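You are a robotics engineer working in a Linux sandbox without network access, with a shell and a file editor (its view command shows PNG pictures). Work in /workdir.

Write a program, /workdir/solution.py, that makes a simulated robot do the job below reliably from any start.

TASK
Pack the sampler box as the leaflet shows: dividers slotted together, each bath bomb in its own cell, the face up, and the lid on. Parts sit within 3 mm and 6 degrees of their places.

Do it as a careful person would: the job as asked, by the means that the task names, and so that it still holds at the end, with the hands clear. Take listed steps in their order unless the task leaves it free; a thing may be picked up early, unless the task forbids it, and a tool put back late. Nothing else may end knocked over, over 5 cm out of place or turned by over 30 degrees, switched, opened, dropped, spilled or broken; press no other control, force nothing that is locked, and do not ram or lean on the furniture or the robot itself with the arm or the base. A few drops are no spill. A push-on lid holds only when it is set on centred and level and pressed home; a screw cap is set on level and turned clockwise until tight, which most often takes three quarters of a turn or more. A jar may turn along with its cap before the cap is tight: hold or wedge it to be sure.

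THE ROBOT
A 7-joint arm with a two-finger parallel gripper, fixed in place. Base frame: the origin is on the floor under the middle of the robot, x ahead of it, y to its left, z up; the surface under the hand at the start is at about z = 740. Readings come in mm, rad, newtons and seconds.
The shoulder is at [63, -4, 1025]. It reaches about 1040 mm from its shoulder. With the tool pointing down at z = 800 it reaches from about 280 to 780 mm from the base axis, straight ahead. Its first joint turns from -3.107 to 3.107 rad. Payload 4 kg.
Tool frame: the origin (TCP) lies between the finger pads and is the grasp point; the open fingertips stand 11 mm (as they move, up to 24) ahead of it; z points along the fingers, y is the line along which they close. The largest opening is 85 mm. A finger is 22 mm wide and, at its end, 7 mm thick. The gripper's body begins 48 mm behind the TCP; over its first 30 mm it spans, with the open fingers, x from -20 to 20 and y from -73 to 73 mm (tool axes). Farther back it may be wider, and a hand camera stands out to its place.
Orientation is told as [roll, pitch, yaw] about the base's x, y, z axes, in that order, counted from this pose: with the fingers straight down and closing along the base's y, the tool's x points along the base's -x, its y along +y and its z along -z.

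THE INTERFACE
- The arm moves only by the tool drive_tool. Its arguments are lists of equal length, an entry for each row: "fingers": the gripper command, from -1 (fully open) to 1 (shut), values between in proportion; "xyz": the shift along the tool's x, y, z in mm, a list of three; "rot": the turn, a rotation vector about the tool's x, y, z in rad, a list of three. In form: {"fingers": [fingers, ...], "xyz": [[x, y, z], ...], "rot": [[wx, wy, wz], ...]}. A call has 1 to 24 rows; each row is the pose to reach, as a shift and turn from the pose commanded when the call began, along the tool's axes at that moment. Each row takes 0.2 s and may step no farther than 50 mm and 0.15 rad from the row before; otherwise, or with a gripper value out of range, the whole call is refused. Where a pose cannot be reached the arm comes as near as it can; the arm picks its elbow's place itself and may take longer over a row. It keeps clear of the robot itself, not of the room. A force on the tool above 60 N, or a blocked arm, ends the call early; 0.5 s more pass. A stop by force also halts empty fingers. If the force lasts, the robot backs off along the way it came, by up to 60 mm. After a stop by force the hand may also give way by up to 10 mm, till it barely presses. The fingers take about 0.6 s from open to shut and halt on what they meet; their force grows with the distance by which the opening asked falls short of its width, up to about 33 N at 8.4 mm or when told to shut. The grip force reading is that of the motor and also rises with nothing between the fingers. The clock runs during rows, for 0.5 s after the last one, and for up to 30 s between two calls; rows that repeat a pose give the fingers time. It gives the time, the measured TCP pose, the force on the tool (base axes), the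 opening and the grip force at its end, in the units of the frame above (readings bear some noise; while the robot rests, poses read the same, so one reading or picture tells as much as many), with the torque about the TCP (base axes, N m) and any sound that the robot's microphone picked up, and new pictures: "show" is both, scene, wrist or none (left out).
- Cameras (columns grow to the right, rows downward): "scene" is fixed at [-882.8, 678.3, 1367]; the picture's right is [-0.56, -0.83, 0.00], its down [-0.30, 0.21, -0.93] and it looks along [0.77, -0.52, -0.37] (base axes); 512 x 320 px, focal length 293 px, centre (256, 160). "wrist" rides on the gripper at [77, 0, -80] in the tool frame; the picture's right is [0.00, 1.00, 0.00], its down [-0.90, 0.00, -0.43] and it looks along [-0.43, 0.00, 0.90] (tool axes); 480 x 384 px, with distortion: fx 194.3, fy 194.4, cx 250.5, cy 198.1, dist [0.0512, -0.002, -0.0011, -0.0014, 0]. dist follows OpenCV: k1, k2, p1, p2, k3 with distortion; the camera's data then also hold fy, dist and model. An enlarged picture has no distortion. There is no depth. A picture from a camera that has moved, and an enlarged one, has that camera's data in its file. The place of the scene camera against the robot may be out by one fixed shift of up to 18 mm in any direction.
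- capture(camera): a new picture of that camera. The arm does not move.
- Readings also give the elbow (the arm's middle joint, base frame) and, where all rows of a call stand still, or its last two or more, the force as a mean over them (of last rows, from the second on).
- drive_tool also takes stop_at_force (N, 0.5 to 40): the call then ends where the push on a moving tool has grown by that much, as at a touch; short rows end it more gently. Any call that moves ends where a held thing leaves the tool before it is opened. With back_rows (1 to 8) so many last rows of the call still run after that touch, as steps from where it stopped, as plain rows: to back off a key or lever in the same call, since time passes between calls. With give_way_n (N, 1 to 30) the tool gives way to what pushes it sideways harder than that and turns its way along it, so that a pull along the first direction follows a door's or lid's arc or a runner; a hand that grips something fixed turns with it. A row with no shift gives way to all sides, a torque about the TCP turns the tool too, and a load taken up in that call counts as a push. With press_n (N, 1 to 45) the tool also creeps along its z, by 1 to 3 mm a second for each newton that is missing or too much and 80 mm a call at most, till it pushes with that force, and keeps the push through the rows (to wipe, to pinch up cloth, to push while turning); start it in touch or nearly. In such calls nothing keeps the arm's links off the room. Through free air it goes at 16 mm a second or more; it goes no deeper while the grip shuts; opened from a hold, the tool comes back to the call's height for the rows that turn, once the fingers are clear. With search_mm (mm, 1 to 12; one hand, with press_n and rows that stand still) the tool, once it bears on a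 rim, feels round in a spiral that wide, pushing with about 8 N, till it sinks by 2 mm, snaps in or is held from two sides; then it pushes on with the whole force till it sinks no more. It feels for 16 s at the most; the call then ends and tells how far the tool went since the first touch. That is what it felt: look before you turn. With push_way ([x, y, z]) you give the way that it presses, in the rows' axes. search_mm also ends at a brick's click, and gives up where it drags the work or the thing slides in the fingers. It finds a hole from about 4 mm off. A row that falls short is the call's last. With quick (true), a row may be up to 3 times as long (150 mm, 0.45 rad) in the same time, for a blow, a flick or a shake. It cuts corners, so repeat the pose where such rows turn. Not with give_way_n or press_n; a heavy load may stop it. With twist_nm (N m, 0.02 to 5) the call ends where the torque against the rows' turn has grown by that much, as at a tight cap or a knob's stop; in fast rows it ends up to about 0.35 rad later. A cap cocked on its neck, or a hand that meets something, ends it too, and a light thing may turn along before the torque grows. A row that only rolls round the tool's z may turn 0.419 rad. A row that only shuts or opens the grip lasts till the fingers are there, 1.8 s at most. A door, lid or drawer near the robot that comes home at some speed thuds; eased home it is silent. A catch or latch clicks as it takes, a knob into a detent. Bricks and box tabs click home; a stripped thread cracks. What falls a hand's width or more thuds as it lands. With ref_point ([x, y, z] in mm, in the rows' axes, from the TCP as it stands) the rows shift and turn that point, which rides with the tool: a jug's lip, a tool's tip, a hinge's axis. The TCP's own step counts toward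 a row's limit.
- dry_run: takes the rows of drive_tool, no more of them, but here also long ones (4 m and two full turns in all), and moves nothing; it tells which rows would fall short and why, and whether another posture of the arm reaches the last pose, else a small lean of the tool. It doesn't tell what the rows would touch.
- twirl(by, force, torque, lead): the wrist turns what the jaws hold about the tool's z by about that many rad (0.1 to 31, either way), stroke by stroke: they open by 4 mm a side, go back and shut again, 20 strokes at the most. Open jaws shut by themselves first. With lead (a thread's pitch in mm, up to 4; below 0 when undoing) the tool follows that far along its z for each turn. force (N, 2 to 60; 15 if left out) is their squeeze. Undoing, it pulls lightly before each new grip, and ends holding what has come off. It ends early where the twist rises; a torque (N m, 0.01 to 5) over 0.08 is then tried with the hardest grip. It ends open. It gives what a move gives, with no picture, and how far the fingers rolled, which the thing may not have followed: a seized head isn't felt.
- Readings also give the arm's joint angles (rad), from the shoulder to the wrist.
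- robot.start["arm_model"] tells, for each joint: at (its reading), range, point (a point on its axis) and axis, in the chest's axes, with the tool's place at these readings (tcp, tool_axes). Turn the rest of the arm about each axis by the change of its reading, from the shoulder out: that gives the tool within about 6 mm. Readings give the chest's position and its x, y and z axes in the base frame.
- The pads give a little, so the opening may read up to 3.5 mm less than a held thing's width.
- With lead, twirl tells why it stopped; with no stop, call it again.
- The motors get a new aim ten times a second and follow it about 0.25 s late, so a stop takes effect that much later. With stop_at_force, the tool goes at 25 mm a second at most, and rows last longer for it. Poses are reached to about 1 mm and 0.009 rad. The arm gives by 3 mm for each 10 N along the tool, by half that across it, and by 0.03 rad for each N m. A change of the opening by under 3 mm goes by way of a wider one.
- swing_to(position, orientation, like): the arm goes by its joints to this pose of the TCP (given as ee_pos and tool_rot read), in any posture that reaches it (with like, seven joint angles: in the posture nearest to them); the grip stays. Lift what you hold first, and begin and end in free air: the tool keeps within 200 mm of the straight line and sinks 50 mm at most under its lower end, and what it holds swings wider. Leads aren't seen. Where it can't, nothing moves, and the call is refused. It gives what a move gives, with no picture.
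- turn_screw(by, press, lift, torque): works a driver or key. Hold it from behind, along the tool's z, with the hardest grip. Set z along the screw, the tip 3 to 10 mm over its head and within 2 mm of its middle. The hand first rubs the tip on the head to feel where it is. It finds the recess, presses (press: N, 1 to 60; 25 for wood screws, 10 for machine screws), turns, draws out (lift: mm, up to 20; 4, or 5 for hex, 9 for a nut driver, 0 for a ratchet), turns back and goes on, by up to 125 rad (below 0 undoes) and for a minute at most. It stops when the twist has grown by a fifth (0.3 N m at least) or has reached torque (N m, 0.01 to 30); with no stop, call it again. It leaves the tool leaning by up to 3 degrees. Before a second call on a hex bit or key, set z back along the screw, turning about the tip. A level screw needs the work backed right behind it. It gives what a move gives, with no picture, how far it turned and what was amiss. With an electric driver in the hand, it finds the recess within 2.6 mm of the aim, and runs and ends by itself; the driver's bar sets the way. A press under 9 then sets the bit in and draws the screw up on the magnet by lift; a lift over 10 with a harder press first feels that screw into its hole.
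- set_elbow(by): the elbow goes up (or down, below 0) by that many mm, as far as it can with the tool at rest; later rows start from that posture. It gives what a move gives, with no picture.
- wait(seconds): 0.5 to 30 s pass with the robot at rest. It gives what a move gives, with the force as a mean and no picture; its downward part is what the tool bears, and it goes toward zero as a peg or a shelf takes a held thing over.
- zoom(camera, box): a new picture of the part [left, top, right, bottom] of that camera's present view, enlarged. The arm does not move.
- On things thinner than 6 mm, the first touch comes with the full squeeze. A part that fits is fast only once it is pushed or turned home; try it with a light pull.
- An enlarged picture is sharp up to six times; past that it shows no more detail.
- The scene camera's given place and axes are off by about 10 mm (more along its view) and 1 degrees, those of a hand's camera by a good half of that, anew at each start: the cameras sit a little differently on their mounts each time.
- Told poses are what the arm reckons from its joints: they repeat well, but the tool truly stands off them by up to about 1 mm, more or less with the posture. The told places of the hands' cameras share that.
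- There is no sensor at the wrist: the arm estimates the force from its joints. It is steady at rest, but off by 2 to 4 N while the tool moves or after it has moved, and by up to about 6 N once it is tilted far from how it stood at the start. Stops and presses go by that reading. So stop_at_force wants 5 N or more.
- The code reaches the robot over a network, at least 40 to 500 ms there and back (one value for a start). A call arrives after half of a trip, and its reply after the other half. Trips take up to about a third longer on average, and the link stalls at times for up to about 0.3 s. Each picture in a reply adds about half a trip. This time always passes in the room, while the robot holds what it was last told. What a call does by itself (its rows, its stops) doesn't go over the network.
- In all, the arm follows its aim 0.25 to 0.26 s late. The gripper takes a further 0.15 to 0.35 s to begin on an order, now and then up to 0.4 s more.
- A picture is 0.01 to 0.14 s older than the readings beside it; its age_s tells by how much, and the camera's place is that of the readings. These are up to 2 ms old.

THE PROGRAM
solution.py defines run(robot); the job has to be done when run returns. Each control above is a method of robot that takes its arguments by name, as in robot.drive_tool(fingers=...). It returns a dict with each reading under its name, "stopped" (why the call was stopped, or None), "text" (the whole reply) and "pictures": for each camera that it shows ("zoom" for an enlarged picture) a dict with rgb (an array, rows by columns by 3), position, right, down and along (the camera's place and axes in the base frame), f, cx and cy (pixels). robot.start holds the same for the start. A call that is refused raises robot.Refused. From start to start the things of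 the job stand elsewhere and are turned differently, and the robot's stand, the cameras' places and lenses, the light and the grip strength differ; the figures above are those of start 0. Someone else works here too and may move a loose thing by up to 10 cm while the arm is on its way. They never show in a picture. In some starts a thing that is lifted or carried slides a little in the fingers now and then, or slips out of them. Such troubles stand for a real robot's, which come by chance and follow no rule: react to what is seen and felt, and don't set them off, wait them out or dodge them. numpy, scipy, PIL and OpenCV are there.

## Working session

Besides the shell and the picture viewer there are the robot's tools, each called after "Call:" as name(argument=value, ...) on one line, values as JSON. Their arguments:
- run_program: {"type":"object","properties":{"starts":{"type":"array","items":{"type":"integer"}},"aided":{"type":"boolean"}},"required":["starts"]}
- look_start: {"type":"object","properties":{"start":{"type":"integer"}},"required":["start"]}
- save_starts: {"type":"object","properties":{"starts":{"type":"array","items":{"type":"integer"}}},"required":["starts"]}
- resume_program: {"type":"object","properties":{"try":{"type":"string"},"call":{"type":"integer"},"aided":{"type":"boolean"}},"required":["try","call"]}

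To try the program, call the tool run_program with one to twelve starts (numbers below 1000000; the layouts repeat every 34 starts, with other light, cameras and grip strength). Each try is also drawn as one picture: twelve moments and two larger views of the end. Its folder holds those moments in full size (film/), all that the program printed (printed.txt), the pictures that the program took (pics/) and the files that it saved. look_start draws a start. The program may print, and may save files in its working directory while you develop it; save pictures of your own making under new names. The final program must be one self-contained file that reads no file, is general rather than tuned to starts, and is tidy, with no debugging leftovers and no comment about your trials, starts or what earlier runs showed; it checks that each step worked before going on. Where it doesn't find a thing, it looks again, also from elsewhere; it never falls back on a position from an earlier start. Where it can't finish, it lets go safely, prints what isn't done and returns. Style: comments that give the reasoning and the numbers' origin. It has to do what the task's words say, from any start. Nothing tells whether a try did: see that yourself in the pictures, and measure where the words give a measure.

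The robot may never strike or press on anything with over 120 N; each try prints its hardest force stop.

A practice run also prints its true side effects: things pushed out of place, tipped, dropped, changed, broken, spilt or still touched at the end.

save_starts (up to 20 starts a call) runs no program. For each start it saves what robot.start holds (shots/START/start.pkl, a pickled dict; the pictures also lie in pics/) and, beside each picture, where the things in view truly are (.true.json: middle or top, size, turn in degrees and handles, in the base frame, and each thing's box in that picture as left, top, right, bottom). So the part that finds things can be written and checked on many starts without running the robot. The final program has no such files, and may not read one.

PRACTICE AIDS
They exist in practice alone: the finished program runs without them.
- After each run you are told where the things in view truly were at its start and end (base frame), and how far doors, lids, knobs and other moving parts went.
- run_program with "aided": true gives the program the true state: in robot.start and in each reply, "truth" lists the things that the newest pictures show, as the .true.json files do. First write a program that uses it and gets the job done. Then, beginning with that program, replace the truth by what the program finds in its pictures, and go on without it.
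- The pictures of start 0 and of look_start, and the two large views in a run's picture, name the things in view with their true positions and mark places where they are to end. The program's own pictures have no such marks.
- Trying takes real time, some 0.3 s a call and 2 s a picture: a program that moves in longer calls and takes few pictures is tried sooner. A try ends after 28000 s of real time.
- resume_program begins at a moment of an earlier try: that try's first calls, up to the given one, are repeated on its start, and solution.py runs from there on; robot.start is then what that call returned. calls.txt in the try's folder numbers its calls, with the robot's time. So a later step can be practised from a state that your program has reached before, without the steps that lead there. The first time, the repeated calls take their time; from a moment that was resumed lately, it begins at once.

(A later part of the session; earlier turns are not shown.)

```bash
cd /workdir; cat src/a_shapes.py
```

```text
"""Packs the sampler box: teal dividers, gold dividers, three rows of bath bombs, lid.

Everything is found with the wrist camera: first roughly, in a survey from high up,
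then closely, by fitting each part's known outline to a near picture.  The camera's
mount is calibrated on the box's dots.  Each part is measured again in the fingers
before it goes in, and in the box afterwards.  A bath bomb that lies off its dot is
nudged there, one that has rolled over is stood up, and a step that failed is done anew.

Units are mm, rad and N.  A pose is a 4x4 matrix in the base frame.
"""
from collections import Counter
from contextlib import suppress
from types import SimpleNamespace

import cv2
import numpy as np
from scipy.ndimage import gaussian_filter1d, map_coordinates
from scipy.optimize import least_squares
from scipy.spatial.transform import Rotation

rad = np.radians
inv = np.linalg.inv
norm = np.linalg.norm


class Mishap(Exception):
    """A step did not work out; the text says how."""


class Bump(Mishap):
    """The hand met something where nothing was known to be."""


class Short(Mishap):
    """The arm did not get to a pose."""


class NoRoom(Mishap):
    """No pose of the hand is both within reach and clear of things."""


# ---------------------------------------------------------------- geometry

UP = np.array([0.0, 0.0, 1.0])


def wrap(angle, period=2 * np.pi):
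    return (angle + period / 2) % period - period / 2


def unit(v):
    return v / norm(v, axis=-1, keepdims=True)


def frame(place=(0, 0, 0), turn=(0, 0, 0)):
    """Pose from a place and a rotation vector."""
    pose = np.eye(4)
    pose[:3, :3] = Rotation.from_rotvec(turn).as_matrix()
    pose[:3, 3] = place
    return pose


def upright(place, yaw=0.0):
    return frame(place, yaw * UP)


def yaw_of(pose):
    return np.arctan2(pose[..., 1, 0], pose[..., 0, 0])


def tilt_of(pose):
    return np.arccos(np.clip(pose[2, 2], -1, 1))


def apply(pose, points):
    return points @ pose[:3, :3].T + pose[:3, 3]


def shifted(poses, by):
    poses = poses.copy()
    poses[..., :3, 3] += by
    return poses


def apart(a, b):
    """Distance and angle between poses."""
    trace = (a[..., :3, :3] * b[..., :3, :3]).sum((-1, -2))
    return (norm(a[..., :3, 3] - b[..., :3, 3], axis=-1),
            np.arccos(np.clip((trace - 1) / 2, -1, 1)))


def grid(*axes):
    """All combinations of the values, one to a row."""
    return np.stack(np.meshgrid(*axes, indexing='ij'), -1).reshape(-1, len(axes)).astype(float)


def ring(radius, z, count):
    angle = np.arange(count) * 2 * np.pi / count
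    return np.c_[radius * np.cos(angle), radius * np.sin(angle), np.full(count, float(z))]


def fourfold(points):
    return np.vstack([apply(upright((0, 0, 0), k * np.pi / 2), points) for k in range(4)])


def hand_poses(rows):
    """Tool poses from rows of x, y, z, heading, pitch, roll.

    With all angles zero the fingers point down and the camera is on the +x side.
    The heading turns the camera's side about the vertical; a positive pitch swings
    the fingers toward that side, which lifts the camera.
    """
    rows = np.atleast_2d(rows)
    poses = np.tile(np.eye(4), (len(rows), 1, 1))
    turn = Rotation.from_euler('ZYX', rows[:, 3:] * [1, -1, 1])
    poses[:, :3, :3] = turn.as_matrix() * [1, -1, -1]
    poses[:, :3, 3] = rows[:, :3]
    return poses


# ---------------------------------------------------------------- the kit
# Sizes were measured in close pictures.  A part's origin is the middle of its underside.

TABLE = 740.0           # from the robot's description; the calibration refines it
FLOOR, RIM = 4.0, 46.0  # the box's floor and rim above the table
CELL = 56.65            # from one dot on the box's floor to the next
WALL = 84.0             # from the box's middle to the inside of a wall
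DIVIDER = 28.0          # a divider's height
LID_TOP, LID_SEAT = 20.5, 28.0  # lid's top face above its edge; that edge above the table

# The dots' colours by cell.  The box's x runs along the purple dots, as do its guides.
DOTS = {(-1, 1): 'pink', (0, 1): 'blue', (1, 1): 'green',
        (-1, 0): 'purple', (0, 0): 'gold', (1, 0): 'purple',
        (-1, -1): 'green', (0, -1): 'blue', (1, -1): 'pink'}

# Hue (degrees), usual and greatest strength of each colour in the plane of log(R/G) and
# log(B/G), counted from the table's own colour, so that light and colour cast drop out.
# The bath bombs are pastel: what is more vivid than they are is something else.
COLOURS = {'pink': (28, 0.22, 0.75), 'purple': (70, 0.25, 0.9), 'blue': (131, 0.3, 0.75),
           'green': (-148, 0.2, 0.75), 'teal': (176, 0.45, 9), 'gold': (-76, 0.45, 9)}


def block(centre, half, rounding=0.0):
    """An obstacle: a cuboid, grown all round by the rounding."""
    return frame(centre), np.array(half, float), rounding


def square_edges(layer, across, along, z, way):
    """Edge samples on a square's four sides; the layer falls outward (1) or inward (-1)."""
    points = grid([across], along, [z])
    same = np.ones((len(points), 1))
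    return layer, fourfold(points), fourfold(same * [way, 0, 0]), fourfold(same * [0, 1, 0])


def dot_edges(cell, colour):
    out = ring(1, 0, 12)
    return colour, 9.8 * out + [*np.multiply(cell, CELL), FLOOR], out, np.cross(UP, out)


def kind(name, **facts):
    """What is known of a kind of thing.

    marks     (colour, points, weight): where that colour shows (+) and where not (-)
    least     the score of those marks from which it counts as found
    rest      how high above the table it stands at first (pans: 4), and the doubt of that
    yaws      the turns to try when scanning for it
    hull      corners of its convex body, whose outline shows in its colour
    edges     further edges: (layer, points, way in which the layer falls, tangents)
    solids    its body as an obstacle;  balls: the same as spheres, when it is carried
    symmetry  the turn about its axis after which it fits its place again
    skew      the cost of going in at any other turn
    headings  the hand's headings to choose from;  leans: its (pitch, roll)
    hold      the height on its axis that the fingers aim at, and how far short they stop
    width     the opening that is read when it is held; opening, squeeze, release: as asked
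    play      how far it may move in the fingers, along and about the tool's axes
    lift      the height by which it is clear of what it stood in
    entry     the height above its place at which it is clear of the box
    drops     for a bath bomb, the heights above its place at which it may be let go
    dome      for a bath bomb, the sphere that its top is part of: height of the middle, radius
    spreads   the openings with which the fingertips may be set on that top to nudge it
    bite      how much deeper they go after the touch
    """
    return SimpleNamespace(**{'name': name, 'hull': None, 'edges': [], 'drops': None, 'skew': np.inf, **facts})


FIXED = 1e-3  # a doubt so small that a fit leaves that part of a pose alone


def every(step, span=360):
    return rad(np.arange(0, span, step))


BOX = kind(
    'box', yaws=every(4, 180),
    # Half way up between a dot and a bath bomb lying on it: either will do.
    marks=[(colour, ring(4, 12, 3) + [*np.multiply(cell, CELL), 0], 1 / 9)
           for cell, colour in DOTS.items()],
    # The rim, 168 inside and 174 outside, is lit from above: brighter than all around it.
    edges=[square_edges('light', across, np.linspace(-76, 76, 20), RIM, way)
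           for across, way in ((WALL, -1), (WALL + 3, 1))],
    solids=[block((x, y, RIM / 2), (1.5 if x else 87, 1.5 if y else 87, RIM / 2))
            for x, y in ((85.5, 0), (-85.5, 0), (0, 85.5), (0, -85.5))]
    # The pairs of posts that guide the teal dividers.
    + [block((x, y, 18), (3.5, 8, 18)) for x, y in grid([-80.5, 80.5], [-CELL / 2, CELL / 2])])
EMPTY_BOX = kind('box', edges=BOX.edges + [dot_edges(*dot) for dot in DOTS.items()])

# The leaflet is an A3 sheet that leans back by 28 degrees over a 420 x 193 base, on two
# ribs.  It is known by its three teal pictures of the lid.  Its solids are grown by
# 8 mm, as it is only seen from afar.
SHEET = frame((0, -96.5, 3), (rad(62), 0, 0))
SHEET_SIZE = (420.0, 297.0)
LID_PICTURES = np.array([[(-123.5, 84, 0), (-60, 70, 0), (-78, 12, 0), (-141.5, 26, 0)],
                         [(67, 79, 0), (137, 79, 0), (137, 9, 0), (67, 9, 0)],
                         [(33, 159, 0), (80, 148.5, 0), (67.5, 105, 0), (20.5, 115.5, 0)]])


def on_sheet(scale):
    """The lid pictures' corners, drawn toward their middles or pushed away from them."""
    middles = LID_PICTURES.mean(1, keepdims=True)
    points = apply(SHEET, (middles + scale * (LID_PICTURES - middles)).reshape(-1, 3))
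    points[:, 2] = np.round(points[:, 2] / 10) * 10  # few heights make for a quick scan
    return points


def sheet_edges(share):
    corners = apply(SHEET, LID_PICTURES)
    sides = (np.roll(corners, -1, 1) - corners).reshape(-1, 3)
    return ('teal', corners.reshape(-1, 3) + share * sides,
            np.cross(SHEET[:3, 2], unit(sides)), unit(sides))


LEAFLET = kind(
    'leaflet', yaws=every(3), marks=[('teal', on_sheet(0.55), 1), ('teal', on_sheet(1.4), -1)],
    edges=[sheet_edges(share) for share in (0.15, 0.3, 0.7, 0.85)],
    solids=[(SHEET @ frame((0, 148.5, 0)), np.array([210, 148.5, 1.5]), 8.0)]
    + [block((x, 0.165 * z, z), (2, 96.5 - 0.36 * (z - 22), 22), 8.0)
       for x in (-126, 126) for z in range(22, 264, 44)])


def divider(colour):
    """A card 166 x 3 x 28 with bevelled corners.

    The fingers pinch it flat, so the hand can only lean in the card's own plane.
    """
    along = np.linspace(-70, 70, 13)
    return kind(
        colour + ' divider', colour=colour, least=0.18, rest=(FLOOR, 0.5), yaws=every(2, 180),
        marks=[(colour, grid(along, [0], [25]), 0.7),
               (colour, grid(along, [-16, 16], [25]), -1),
               (colour, grid([-80, -77, 77, 80], [0], [25]), 0.3),
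               (colour, grid([-92, -89, -86, 86, 89, 92], [0], [25]), -0.4)],
        hull=np.vstack([grid([-x, x], [-1.5, 1.5], [z])
                        for x, z in ((81, 0), (83, 2), (83, 24), (80.5, DIVIDER))]),
        solids=[block((0, 0, 14), (83, 1.5, 14))],
        balls=grid(np.linspace(-76, 76, 9), [0], [7, 21], [7]),
        symmetry=np.pi, headings=every(180), leans=rad(grid(range(-15, 36, 5), [0])),
        hold=(14, 0), width=3, opening=18, squeeze=0, release=14,
        play=(3, 0.7, 1.5, 0.005, 0.01, 0.01), lift=36, entry=46)


def round_bomb(colour):
    """A ball of radius 19 on a small flat; a belt of radius 20 runs round its middle, 17 up.

    Belt and fingers together are too wide for a cell, so it is held by the fingertips
    3.5 above its middle (from 6 on it pops out), and let go just over the floor.
    """
    return kind(
        colour + ' bath bomb', colour=colour, least=0.45, rest=(2, 3), yaws=[0.0],
        marks=[(colour, ring(13.5, 18, 12), 1), (colour, ring(30, 18, 16), -1)],
        hull=np.vstack([ring(19 * np.cos(a), 17 + 19 * np.sin(a), 36) for a in rad(np.arange(-60, 81, 10))]
                       + [ring(19.9, z, 36) for z in (15.5, 18.5)]),
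        solids=[block((0, 0, 17), (0, 0, 0), 20)], balls=np.array([[0, 0, 19, 19.0]]),
        symmetry=rad(15), headings=every(15),
        leans=rad(np.vstack([grid(range(-15, 16, 5), range(-15, 16, 5)),
                             grid(range(22, 65, 6), [-15, 0, 15])])),
        hold=(17, 3.5), width=35.2, opening=48, squeeze=27, release=36,
        play=(3, 0.5, 0.3, FIXED, FIXED, FIXED), lift=15, entry=44,
        drops=np.arange(3, 15), dome=(17, 19), spreads=(15, 18, 21, 25, 28), bite=0.5)


TAPER = 0.85  # where it is held, a round bath bomb narrows by this much for each mm further up


def rolling(turn):
    """The motion that turns a round bath bomb about its middle by a rotation vector."""
    return frame(17 * UP, turn) @ frame(-17 * UP)


TEAL, GOLD = divider('teal'), divider('gold')
ROUND = {colour: round_bomb(colour) for colour in ('pink', 'blue', 'green', 'purple')}

# The face: a straight band of radius 21 and height 10 under a dome that ends at 21.  Only the
# band gives a hold, and band and fingers are wider than a cell: it is let go over the dividers.
FACE = kind(
    'face bath bomb', colour='gold', least=0.4, rest=(2, 3), yaws=[0.0],
    marks=[('gold', ring(16, 12, 12), 1), ('gold', ring(30, 10, 16), -1)],
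    hull=np.vstack([ring(r, z, 36) for r, z in
                    ((21, 0), (21, 10), (18, 14.5), (14, 18), (8, 20.3), (2, 21))]),
    solids=[block((0, 0, 5), (5, 5, 0), 16)], balls=np.array([[0, 0, 16, 16.0]]),
    symmetry=np.pi, skew=25, headings=every(15),
    leans=rad(np.vstack([grid(range(-18, 43, 6), [0])])),
    hold=(4.5, 0), width=41, opening=54, squeeze=31, release=47,
    play=(2, 0.5, 1.5, FIXED, FIXED, FIXED), lift=15, entry=20,
    drops=np.arange(20, 36), dome=(-4.5, 26), spreads=(25, 29), bite=2)
# Points on the two lenses of its glasses, which lie along its x.
LENSES = np.vstack([ring(r, 18, 4 * r) + [x, 3.8, 0] for r in (2, 4, 6) for x in (-9.3, 9.3)])
FACE_YAW = rad(59)  # of the glasses in the box, as the leaflet draws them

# The lid is 182 square, crossed by ribbons 18.4 wide, and is carried by its bow.
LID = kind(
    'lid', colour='teal', least=0.5, rest=(FLOOR, 2), yaws=every(3, 90),
    marks=[('teal', fourfold(grid([20, 50, 82], [20, 50, 82], [LID_TOP])), 1),
           ('teal', fourfold(grid([104], [-60, 60], [LID_TOP])), -0.5),
           ('teal', fourfold(grid([35, 60, 85], [0], [LID_TOP])), -0.5)],
    hull=grid([-91, 91], [-91, 91], [0, LID_TOP]),
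    edges=[square_edges('teal', 9.2, np.r_[-86:-31:6, 32:87:6], LID_TOP, -1)],
    solids=[block((0, 0, 11), (91, 91, 11)), block((0, 0, 25), (0, 0, 0), 20)],
    balls=grid(np.linspace(-82, 82, 6), np.linspace(-82, 82, 6), [11], [13]),
    symmetry=np.pi / 2, headings=every(45), leans=rad(grid(range(0, 37, 3), [0])),
    hold=(25, 0), width=42, opening=62, squeeze=0, release=58,
    play=(4, 4, 4, 0.04, 0.04, 0.04), lift=25, entry=26)


class Thing:
    """One thing on the table, in the hand or in the box."""

    def __init__(self, its_kind, pose, score=1.0):
        self.kind, self.pose, self.score = its_kind, pose, score
        self.roll = np.zeros(3)  # how a round bath bomb has rolled; its pose stays upright
        self.handy = False       # whether it was set down here to be taken anew

    @property
    def place(self):
        return self.pose[:3, 3]

    @property
    def shape(self):
        """Its kind, with the hull turned as it has rolled."""
        return kind(**{**vars(self.kind), 'hull': apply(rolling(self.roll), self.kind.hull)})

    def bounds(self, margin):
        """Corners of a cuboid around it, with a margin at the sides."""
        x, y, z = self.kind.hull.max(0) if self.kind.hull is not None else (87, 87, RIM)
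        return apply(self.pose, grid([-x - margin, x + margin], [-y - margin, y + margin], [0, z]))

    def solids(self):
        return [(self.pose @ pose, half, rounding) for pose, half, rounding in self.kind.solids]


# The leaflet's steps in their order: the parts of each, posed in the box.
STEPS = [
    [Thing(TEAL, upright((0, side * CELL / 2, FLOOR))) for side in (1, -1)],
    [Thing(GOLD, upright((side * CELL / 2, 0, FLOOR), np.pi / 2)) for side in (1, -1)],
    *[[Thing(ROUND[DOTS[x, y]], upright((x * CELL, y * CELL, FLOOR))) if x or y
       else Thing(FACE, upright((0, 0, FLOOR), FACE_YAW)) for x in (-1, 0, 1)] for y in (1, 0, -1)],
    [Thing(LID, upright((0, 0, LID_SEAT)))]]


# ---------------------------------------------------------------- the hand's shape

CAMERA = np.array([77.0, 0.0, -80.0])  # in the tool frame, from the robot's description


def tip_ahead(gap):
    """How far the fingertips stand ahead of the TCP (found by touching the table)."""
    return np.interp(gap, [20, 42, 60, 85], [24, 22.3, 18.8, 11])


def finger_edges(gap):
    """Points (tool frame) on the fingers' outer edges.

    Measured by pushing a wall with them: each is a pad, 22 x 7, backed from 6 above its
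    tip by a spine that is 13.4 wide and brings it to a thickness of 14.
    """
    def outer(half, thickness, first):
        edge = np.vstack([grid([-half, half], [0], np.arange(0, 30)),
                          grid(np.linspace(-half, half, 7), [0], [0])])
        return (edge + [0, gap / 2 + thickness, first - tip_ahead(gap)]) * [1, 1, -1]

    finger = np.vstack([outer(11, 7, 0), outer(6.7, 10.7, 5.8), outer(6.7, 13.9, 8)])
    return np.vstack([finger, finger * [1, -1, 1]])


def finger_balls(gap, side):
    """Spheres (x, y, z, radius; tool frame) for one finger: pad, spine and linkage."""
    y, tip = gap / 2, tip_ahead(gap)
    pad = grid([-7.5, 7.5], [y + 3.5], tip - np.array([3.5, 14, 25]), [3.5])
    spine = grid([0], [y + 7], tip - np.array([13, 24]), [7])
    links = [[0, y + 10, tip - 42, 14], [0, y + 20, tip - 57, 15],
             [0, 53, -65, 20], [0, 25, -68, 22]]
    return np.vstack([pad, spine, links]) * [1, side, 1, 1]


def hand_balls(gap):
    """The whole hand: fingers, body, camera and cable plug, the last three with 3 mm to spare."""
    body = [[0, 48, -88, 21], [0, -48, -88, 21], [62, 25, -155, 27], [62, -25, -155, 27],
            [82, 0, -92, 31], [55, 0, -105, 23], [-50, 0, -118, 27]]
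    return np.vstack([finger_balls(gap, 1), finger_balls(gap, -1), body,
                      grid([0], [0], range(-105, -320, -35), [49])])
```

```bash
cd /workdir; cat src/b_vision.py
```

```text
# ---------------------------------------------------------------- pictures

class Eyes:
    """What all pictures share: the camera's true seat, the table's colour, the leaflet."""

    def __init__(self):
        self.mount = np.eye(4)   # true camera in the frame of the told one
        self.neutral = np.zeros(2, np.float32)
        self.sheet = None        # pose of the leaflet's sheet, which hides things

    def hidden(self, eye, points):
        """Whether the sheet stands between the eye and the points."""
        if self.sheet is None:
            return np.zeros(np.broadcast(eye, points).shape[:-1], bool)
        to_sheet = inv(self.sheet)
        a, b = apply(to_sheet, eye), apply(to_sheet, points)
        share = a[..., 2:] / (a[..., 2:] - b[..., 2:] + 1e-9)
        hit = a + share * (b - a)
        return ((a[..., 2] * b[..., 2] < 0) & (abs(hit[..., 0]) < SHEET_SIZE[0] / 2)
                & (hit[..., 1] > -10) & (hit[..., 1] < SHEET_SIZE[1]))


def camera_pose(data):
    pose = frame(data['position'])
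    u, _, v = np.linalg.svd(np.array([data['right'], data['down'], data['along']]).T)
    pose[:3, :3] = u @ v  # the told axes are rounded
    return pose


def to_pixels(data, local):
    """Points in the camera's axes to (column, row); OpenCV's lens model."""
    depth = np.maximum(local[..., 2], 1e-3)
    x, y = np.clip(local[..., 0] / depth, -3, 3), np.clip(local[..., 1] / depth, -3, 3)
    if 'dist' in data:
        k1, k2, p1, p2, k3 = data['dist']
        r2 = np.minimum(x * x + y * y, 4)  # the polynomial turns back far outside the picture
        k = 1 + r2 * (k1 + r2 * (k2 + r2 * k3))
        x, y = (x * k + 2 * p1 * x * y + p2 * (r2 + 2 * x * x),
                y * k + 2 * p2 * x * y + p1 * (r2 + 2 * y * y))
    return np.stack([data['cx'] + data['f'] * x, data['cy'] + data.get('fy', data['f']) * y], -1)


class Picture:
    """A wrist picture that can be read at points in space."""

    def __init__(self, eyes, data, hand, gap):
        self.eyes, self.data, self.hand, self.gap = eyes, data, hand, gap
        self.told = camera_pose(data)
        # A light blur takes out the grain; the 8 keeps dark pixels from seeming coloured.
        rgb = cv2.GaussianBlur(data['rgb'].astype(np.float32), (0, 0), 0.6 * max(1, data['f'] / 300))
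        self.light = rgb.mean(2) / np.percentile(rgb.mean(2), 80)
        self.chroma = np.log((rgb[..., [0, 2]] + 8) / (rgb[..., 1:2] + 8))
        self.layers = {}

    @property
    def camera(self):
        return self.told @ self.eyes.mount

    @property
    def eye(self):
        return self.camera[:3, 3]

    def pixels(self, points):
        # The told centre counts from the picture's corner, array indices from a pixel's middle.
        return to_pixels(self.data, apply(inv(self.camera), points)) - 0.5

    def fingers(self):
        """Mask of the pixels that the fingers cover."""
        mask = np.zeros(self.light.shape, np.uint8)
        around = unit(grid([-1, 1], [-1, 1], [-1, 1])) * 1.5
        for side in (1, -1):
            balls = finger_balls(self.gap, side)
            for group in (balls[:6], balls[6:9], balls[8:]):
                shell = (group[:, None, :3] + group[:, None, 3:] * around).reshape(-1, 3)
                corners = np.round(self.pixels(apply(self.hand, shell))).astype(np.int32)
                cv2.fillConvexPoly(mask, cv2.convexHull(corners), 1)
        return mask > 0

    def erase(self, corners):
        """Takes the colour out of a convex body, so that it is not taken for something else."""
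        hull = cv2.convexHull(np.round(self.pixels(corners)).astype(np.int32))
        mask = cv2.fillConvexPoly(np.zeros(self.light.shape, np.uint8), hull, 1)
        self.chroma[mask > 0] = self.eyes.neutral
        self.layers = {}

    def layer(self, name):
        """Brightness, or how much of a colour each pixel has (1 is usual); NaN on the fingers."""
        if name not in self.layers:
            if name == 'light':
                value = self.light.copy()
            else:
                hue, usual, most = COLOURS[name]
                c, s = np.cos(rad(hue)), np.sin(rad(hue))
                chroma = self.chroma - self.eyes.neutral
                # Nothing is left 34 degrees off the hue; neighbouring hues are 36 or more apart.
                strength = chroma @ [c, s] - 1.5 * abs(chroma @ [-s, c])
                value = np.maximum(np.minimum(strength / usual, (most - norm(chroma, axis=-1)) / 0.05), 0)
            value[self.fingers()] = np.nan
            self.layers[name] = value
        return self.layers[name]

    def read(self, name, points):
        """A layer's values at these points; NaN where they are not seen."""
        where = np.moveaxis(self.pixels(points)[..., ::-1], -1, 0)
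        value = map_coordinates(self.layer(name), where, order=1, cval=np.nan, prefilter=False)
        value[self.eyes.hidden(self.eye, points)] = np.nan
        return value


SCAN_STEP = 3.0  # as wide as a divider, so that none falls between the grid's lines


def top_view(pictures, layer, xy, z):
    """A layer mapped onto a level plane; steep and near views count most."""
    points = np.dstack([xy, np.full(xy.shape[:2], z)])
    total, weights = 0.0, 1e-12
    for picture in pictures:
        value = np.minimum(picture.read(layer, points), 1)
        weight = np.isfinite(value) * (100 / norm(points - picture.eye, axis=-1)) ** 6
        total, weights = total + weight * np.nan_to_num(value), weights + weight
    view = (total / weights).astype(np.float32)
    return 0.8 * view + 0.2 * cv2.GaussianBlur(view, (0, 0), 2)  # so that a match peaks in its middle


def scan(pictures, its_kind, middle, radius, count=1):
    """The best matches of a kind's colour marks around a place: (score up to 1, pose)."""
    n = int(radius / SCAN_STEP)
    pad = int(max(norm(points[:, :2], axis=1).max() for _, points, _ in its_kind.marks) / SCAN_STEP) + 1
    axis = np.arange(-n - pad, n + pad + 1) * SCAN_STEP
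    xy = np.stack(np.meshgrid(middle[0] + axis, middle[1] + axis, indexing='ij'), -1)
    views = {key: top_view(pictures, key[0], xy, middle[2] + key[1])
             for key in {(layer, z) for layer, points, _ in its_kind.marks for z in points[:, 2]}}
    best = np.full((2 * n + 1, 2 * n + 1), -1, np.float32)
    best_yaw = np.zeros_like(best)
    for yaw in its_kind.yaws:
        score = np.zeros_like(best)
        for layer, points, weight in its_kind.marks:
            cells = np.round(apply(upright((0, 0, 0), yaw), points) / SCAN_STEP).astype(int) + pad
            for (i, j, _), z in zip(cells, points[:, 2]):
                score += weight / len(points) * views[layer, z][i:i + 2 * n + 1, j:j + 2 * n + 1]
        best_yaw[score > best] = yaw
        best = np.maximum(best, score)
    xy, found = xy[pad:-pad, pad:-pad], []
    for _ in range(count):
        at = np.unravel_index(best.argmax(), best.shape)
        pose = upright((*xy[at], middle[2]), float(best_yaw[at]))
        found.append((float(best[at]), pose))
        # No second match inside this one: blank its body and 22 mm around it.
        half = abs(its_kind.hull).max(0)[:2] if its_kind.hull is not None else np.zeros(2)
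        local = (xy - pose[:2, 3]) @ pose[:2, :2]
        best[(abs(local) < half * [1.5, 1] + 18).all(-1)] = -1
    return found


def outline(picture, corners):
    """Samples on a convex body's outline: points, outward normals and tangents."""
    order = cv2.convexHull(picture.pixels(corners).astype(np.float32), returnPoints=False)[:, 0]
    points, tangents = [], []
    for a, b in zip(corners[order], corners[np.roll(order, -1)]):
        count = int(norm(b - a) / 6) + 1
        points += [a + (b - a) * (k + 0.5) / count for k in range(count)]
        tangents += [unit(b - a)] * count
    points, tangents = np.array(points), np.array(tangents)
    normals = unit(np.cross(points - picture.eye, tangents))
    normals *= np.sign(((points - corners.mean(0)) * normals).sum(1))[:, None]
    return points, normals, tangents


def find_edges(picture, its_kind, pose, reach):
    """Looks for a kind's edges within reach of where the pose puts them.

    Each edge found spans a plane with the eye.  Gives the model's points (its own
    frame), the normals of those planes, the edges' contrast, and how many were in view.
    """
    groups = [(layer, apply(pose, points), way @ pose[:3, :3].T, along @ pose[:3, :3].T)
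              for layer, points, way, along in its_kind.edges]
    if its_kind.hull is not None:
        groups.append((its_kind.colour, *outline(picture, apply(pose, its_kind.hull))))
    # Edges are as soft as the pixels are large, or about 1 mm at the best.
    soft = max(1.0, 1.2 * norm(pose[:3, 3] - picture.eye) / picture.data['f'])
    step = soft / 4
    offsets = np.arange(-int(reach / step) - 4, int(reach / step) + 5) * step
    found, in_view = [], 0
    for layer, points, ways, tangents in groups:
        line = points[:, None] + offsets[:, None] * ways[:, None]
        profile = np.mean([picture.read(layer, line + t * tangents[:, None]) for t in (-0.8, 0, 0.8)], 0)
        seen = np.isfinite(profile).all(1)
        in_view += seen.sum()
        fall = -gaussian_filter1d(np.nan_to_num(profile), 1.6, order=1, mode='nearest') * 4
        peak = fall[:, 3:-3].argmax(1) + 3
        left, top, right = (fall[np.arange(len(peak)), peak + k] for k in (-1, 0, 1))
        good = seen & (top > np.maximum(left, right)) & (top > (0.02 if layer == 'light' else 0.05))
        exact = offsets[peak] + step * (left - right) / (2 * (left - 2 * top + right) - 1e-9)
        planes = unit(np.cross(points + exact[:, None] * ways - picture.eye, tangents))
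        contrast = np.minimum(top / (0.12 if layer == 'light' else 0.25), 1)
        found.append(np.c_[apply(inv(pose), points), planes, contrast][good])
    found = np.vstack(found)
    return found[:, :3], found[:, 3:6], found[:, 6], in_view


def fit(pictures, its_kind, pose, doubt, reaches=(6, 4, 2.5, 1.5, 1.5), axes=None):
    """Refines a pose on the edges in the pictures.

    doubt: how far the pose may be out along and about its own axes, or the given ones.
    Also gives the share of the edge samples in view that lie on the result, in the
    worst picture.
    """
    first, share = pose, 0.0
    turn = np.eye(6) if axes is None else np.kron(np.eye(2), axes.T @ pose[:3, :3])
    stiff = turn.T / np.square(doubt) @ turn
    for reach in reaches:
        edges = [find_edges(picture, its_kind, pose, reach) for picture in pictures]
        points, planes, contrast = (np.concatenate([e[k] for e in edges]) for k in range(3))
        eyes = np.vstack([np.tile(p.eye, (len(e[0]), 1)) for p, e in zip(pictures, edges)])
        if len(points) < 8:
            return first, 0.0
        for _ in range(5):
            miss = ((apply(pose, points) - eyes) * planes).sum(1)
            local = planes @ pose[:3, :3]
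            slope = np.c_[local, np.cross(points, local)]
            # Edges are good to about 0.5 mm; those far off belong to something else.
            weight = contrast / (1 + (miss / (reach / 3)) ** 2) ** 2 / 0.5 ** 2
            moved = inv(first) @ pose
            drift = np.r_[moved[:3, 3], Rotation.from_matrix(moved[:3, :3]).as_rotvec()]
            change = -np.linalg.solve(slope.T * weight @ slope + stiff,
                                      slope.T @ (weight * miss) + stiff @ drift)
            pose = pose @ frame(change[:3], change[3:])
        hits = np.split(abs(miss) < 1.0, np.cumsum([len(e[0]) for e in edges])[:-1])
        share = min(hit.sum() / max(e[3], 12) for hit, e in zip(hits, edges))
    return pose, share


def turn_face(picture, pose):
    """The face's pose, turned so that its lenses lie where the gold is missing; None if they don't show."""
    poses = [upright(pose[:3, 3], yaw) for yaw in every(1)]
    gold = np.nan_to_num(picture.read('gold', np.array([apply(p, LENSES) for p in poses])), nan=1)
    gold = gaussian_filter1d(np.minimum(gold, 1).mean(1), 3, mode='wrap')
    return poses[gold.argmin()] if np.ptp(gold) > 0.25 else None


def find_belt(picture, middle):
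    """The clearest crease that runs across a round bath bomb: its depth (percent) and its axis.

    The belt meets the ball in a dark hairline, 2.5 beside the middle.  Upright, that
    line hugs the outline and is not counted.  The marbling shows least in the
    strongest of the three colours.
    """
    scale = picture.data['f'] / norm(middle - picture.eye)
    light = 100 * np.log(picture.data['rgb'].max(2).astype(np.float32) + 8)
    picture.layers['crease'] = np.clip(cv2.GaussianBlur(light, (0, 0), 0.45 * scale)
                                       - cv2.GaussianBlur(light, (0, 0), 0.2 * scale), -1.2, 1.2)
    turns = Rotation.from_euler('ZY', grid(every(2), rad(np.arange(44, 137, 2)))).as_matrix()
    best = np.zeros(len(turns))
    for beside in (1.75, 2.5, 3.25):  # the middle itself is only known to about 0.7
        points = ring(19.3, beside, 64) @ turns.transpose(0, 2, 1)
        facing = points @ unit(picture.eye - middle) > 0.6 * 19.3
        depth = np.zeros(facing.shape)
        depth[facing] = np.nan_to_num(picture.read('crease', points[facing] + middle))
        best = np.maximum(best, depth.sum(1) / np.maximum(facing.sum(1), 16))
    return best.max(), turns[best.argmax(), :, 2]


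# Points on a round bath bomb's top, from its middle, down to 60 degrees from its pole.
CAP = np.vstack([ring(19 * np.sin(a), 19 * np.cos(a), int(44 * np.sin(a))) for a in rad(np.arange(6, 61, 7))])


def marbling(picture, colour, middle, turns):
    """For each turn of a round bath bomb, the colour's strength on its cap; NaN where that faces away."""
    hue = rad(COLOURS[colour][0])
    picture.layers['marbling'] = picture.chroma @ [np.cos(hue), np.sin(hue)]
    points = CAP @ turns.transpose(0, 2, 1)
    return np.where(points @ unit(picture.eye - middle) > 0.4 * 19, picture.read('marbling', points + middle), np.nan)


def find_top(picture, colour, middle, known):
    """Where a top's known marbling shows best: the correlation, and the axis.

    Rolled by over 55 degrees, less than half of the cap shows, and so little matches by chance.
    """
    rolls = rad(grid(range(-54, 55, 6), range(-54, 55, 6), [0]))
    rolls = Rotation.from_rotvec(rolls[norm(rolls, axis=1) < rad(55)]).as_matrix()
    turns = (rolls[:, None] @ Rotation.from_rotvec(every(5)[:, None] * UP).as_matrix()).reshape(-1, 3, 3)
    pair = np.array(np.broadcast_arrays(marbling(picture, colour, middle, turns), known))
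    both = np.isfinite(pair).all(0)
    pair = np.where(both, pair, 0)
    a, b = both * (pair - pair.sum(2, keepdims=True) / np.maximum(both.sum(1, keepdims=True), 1))
    match = (a * b).sum(1) / (norm(a, axis=1) * norm(b, axis=1) + 1e-9) * (both.mean(1) > 0.4)
    return match.max(), turns[match.argmax(), :, 2]
```

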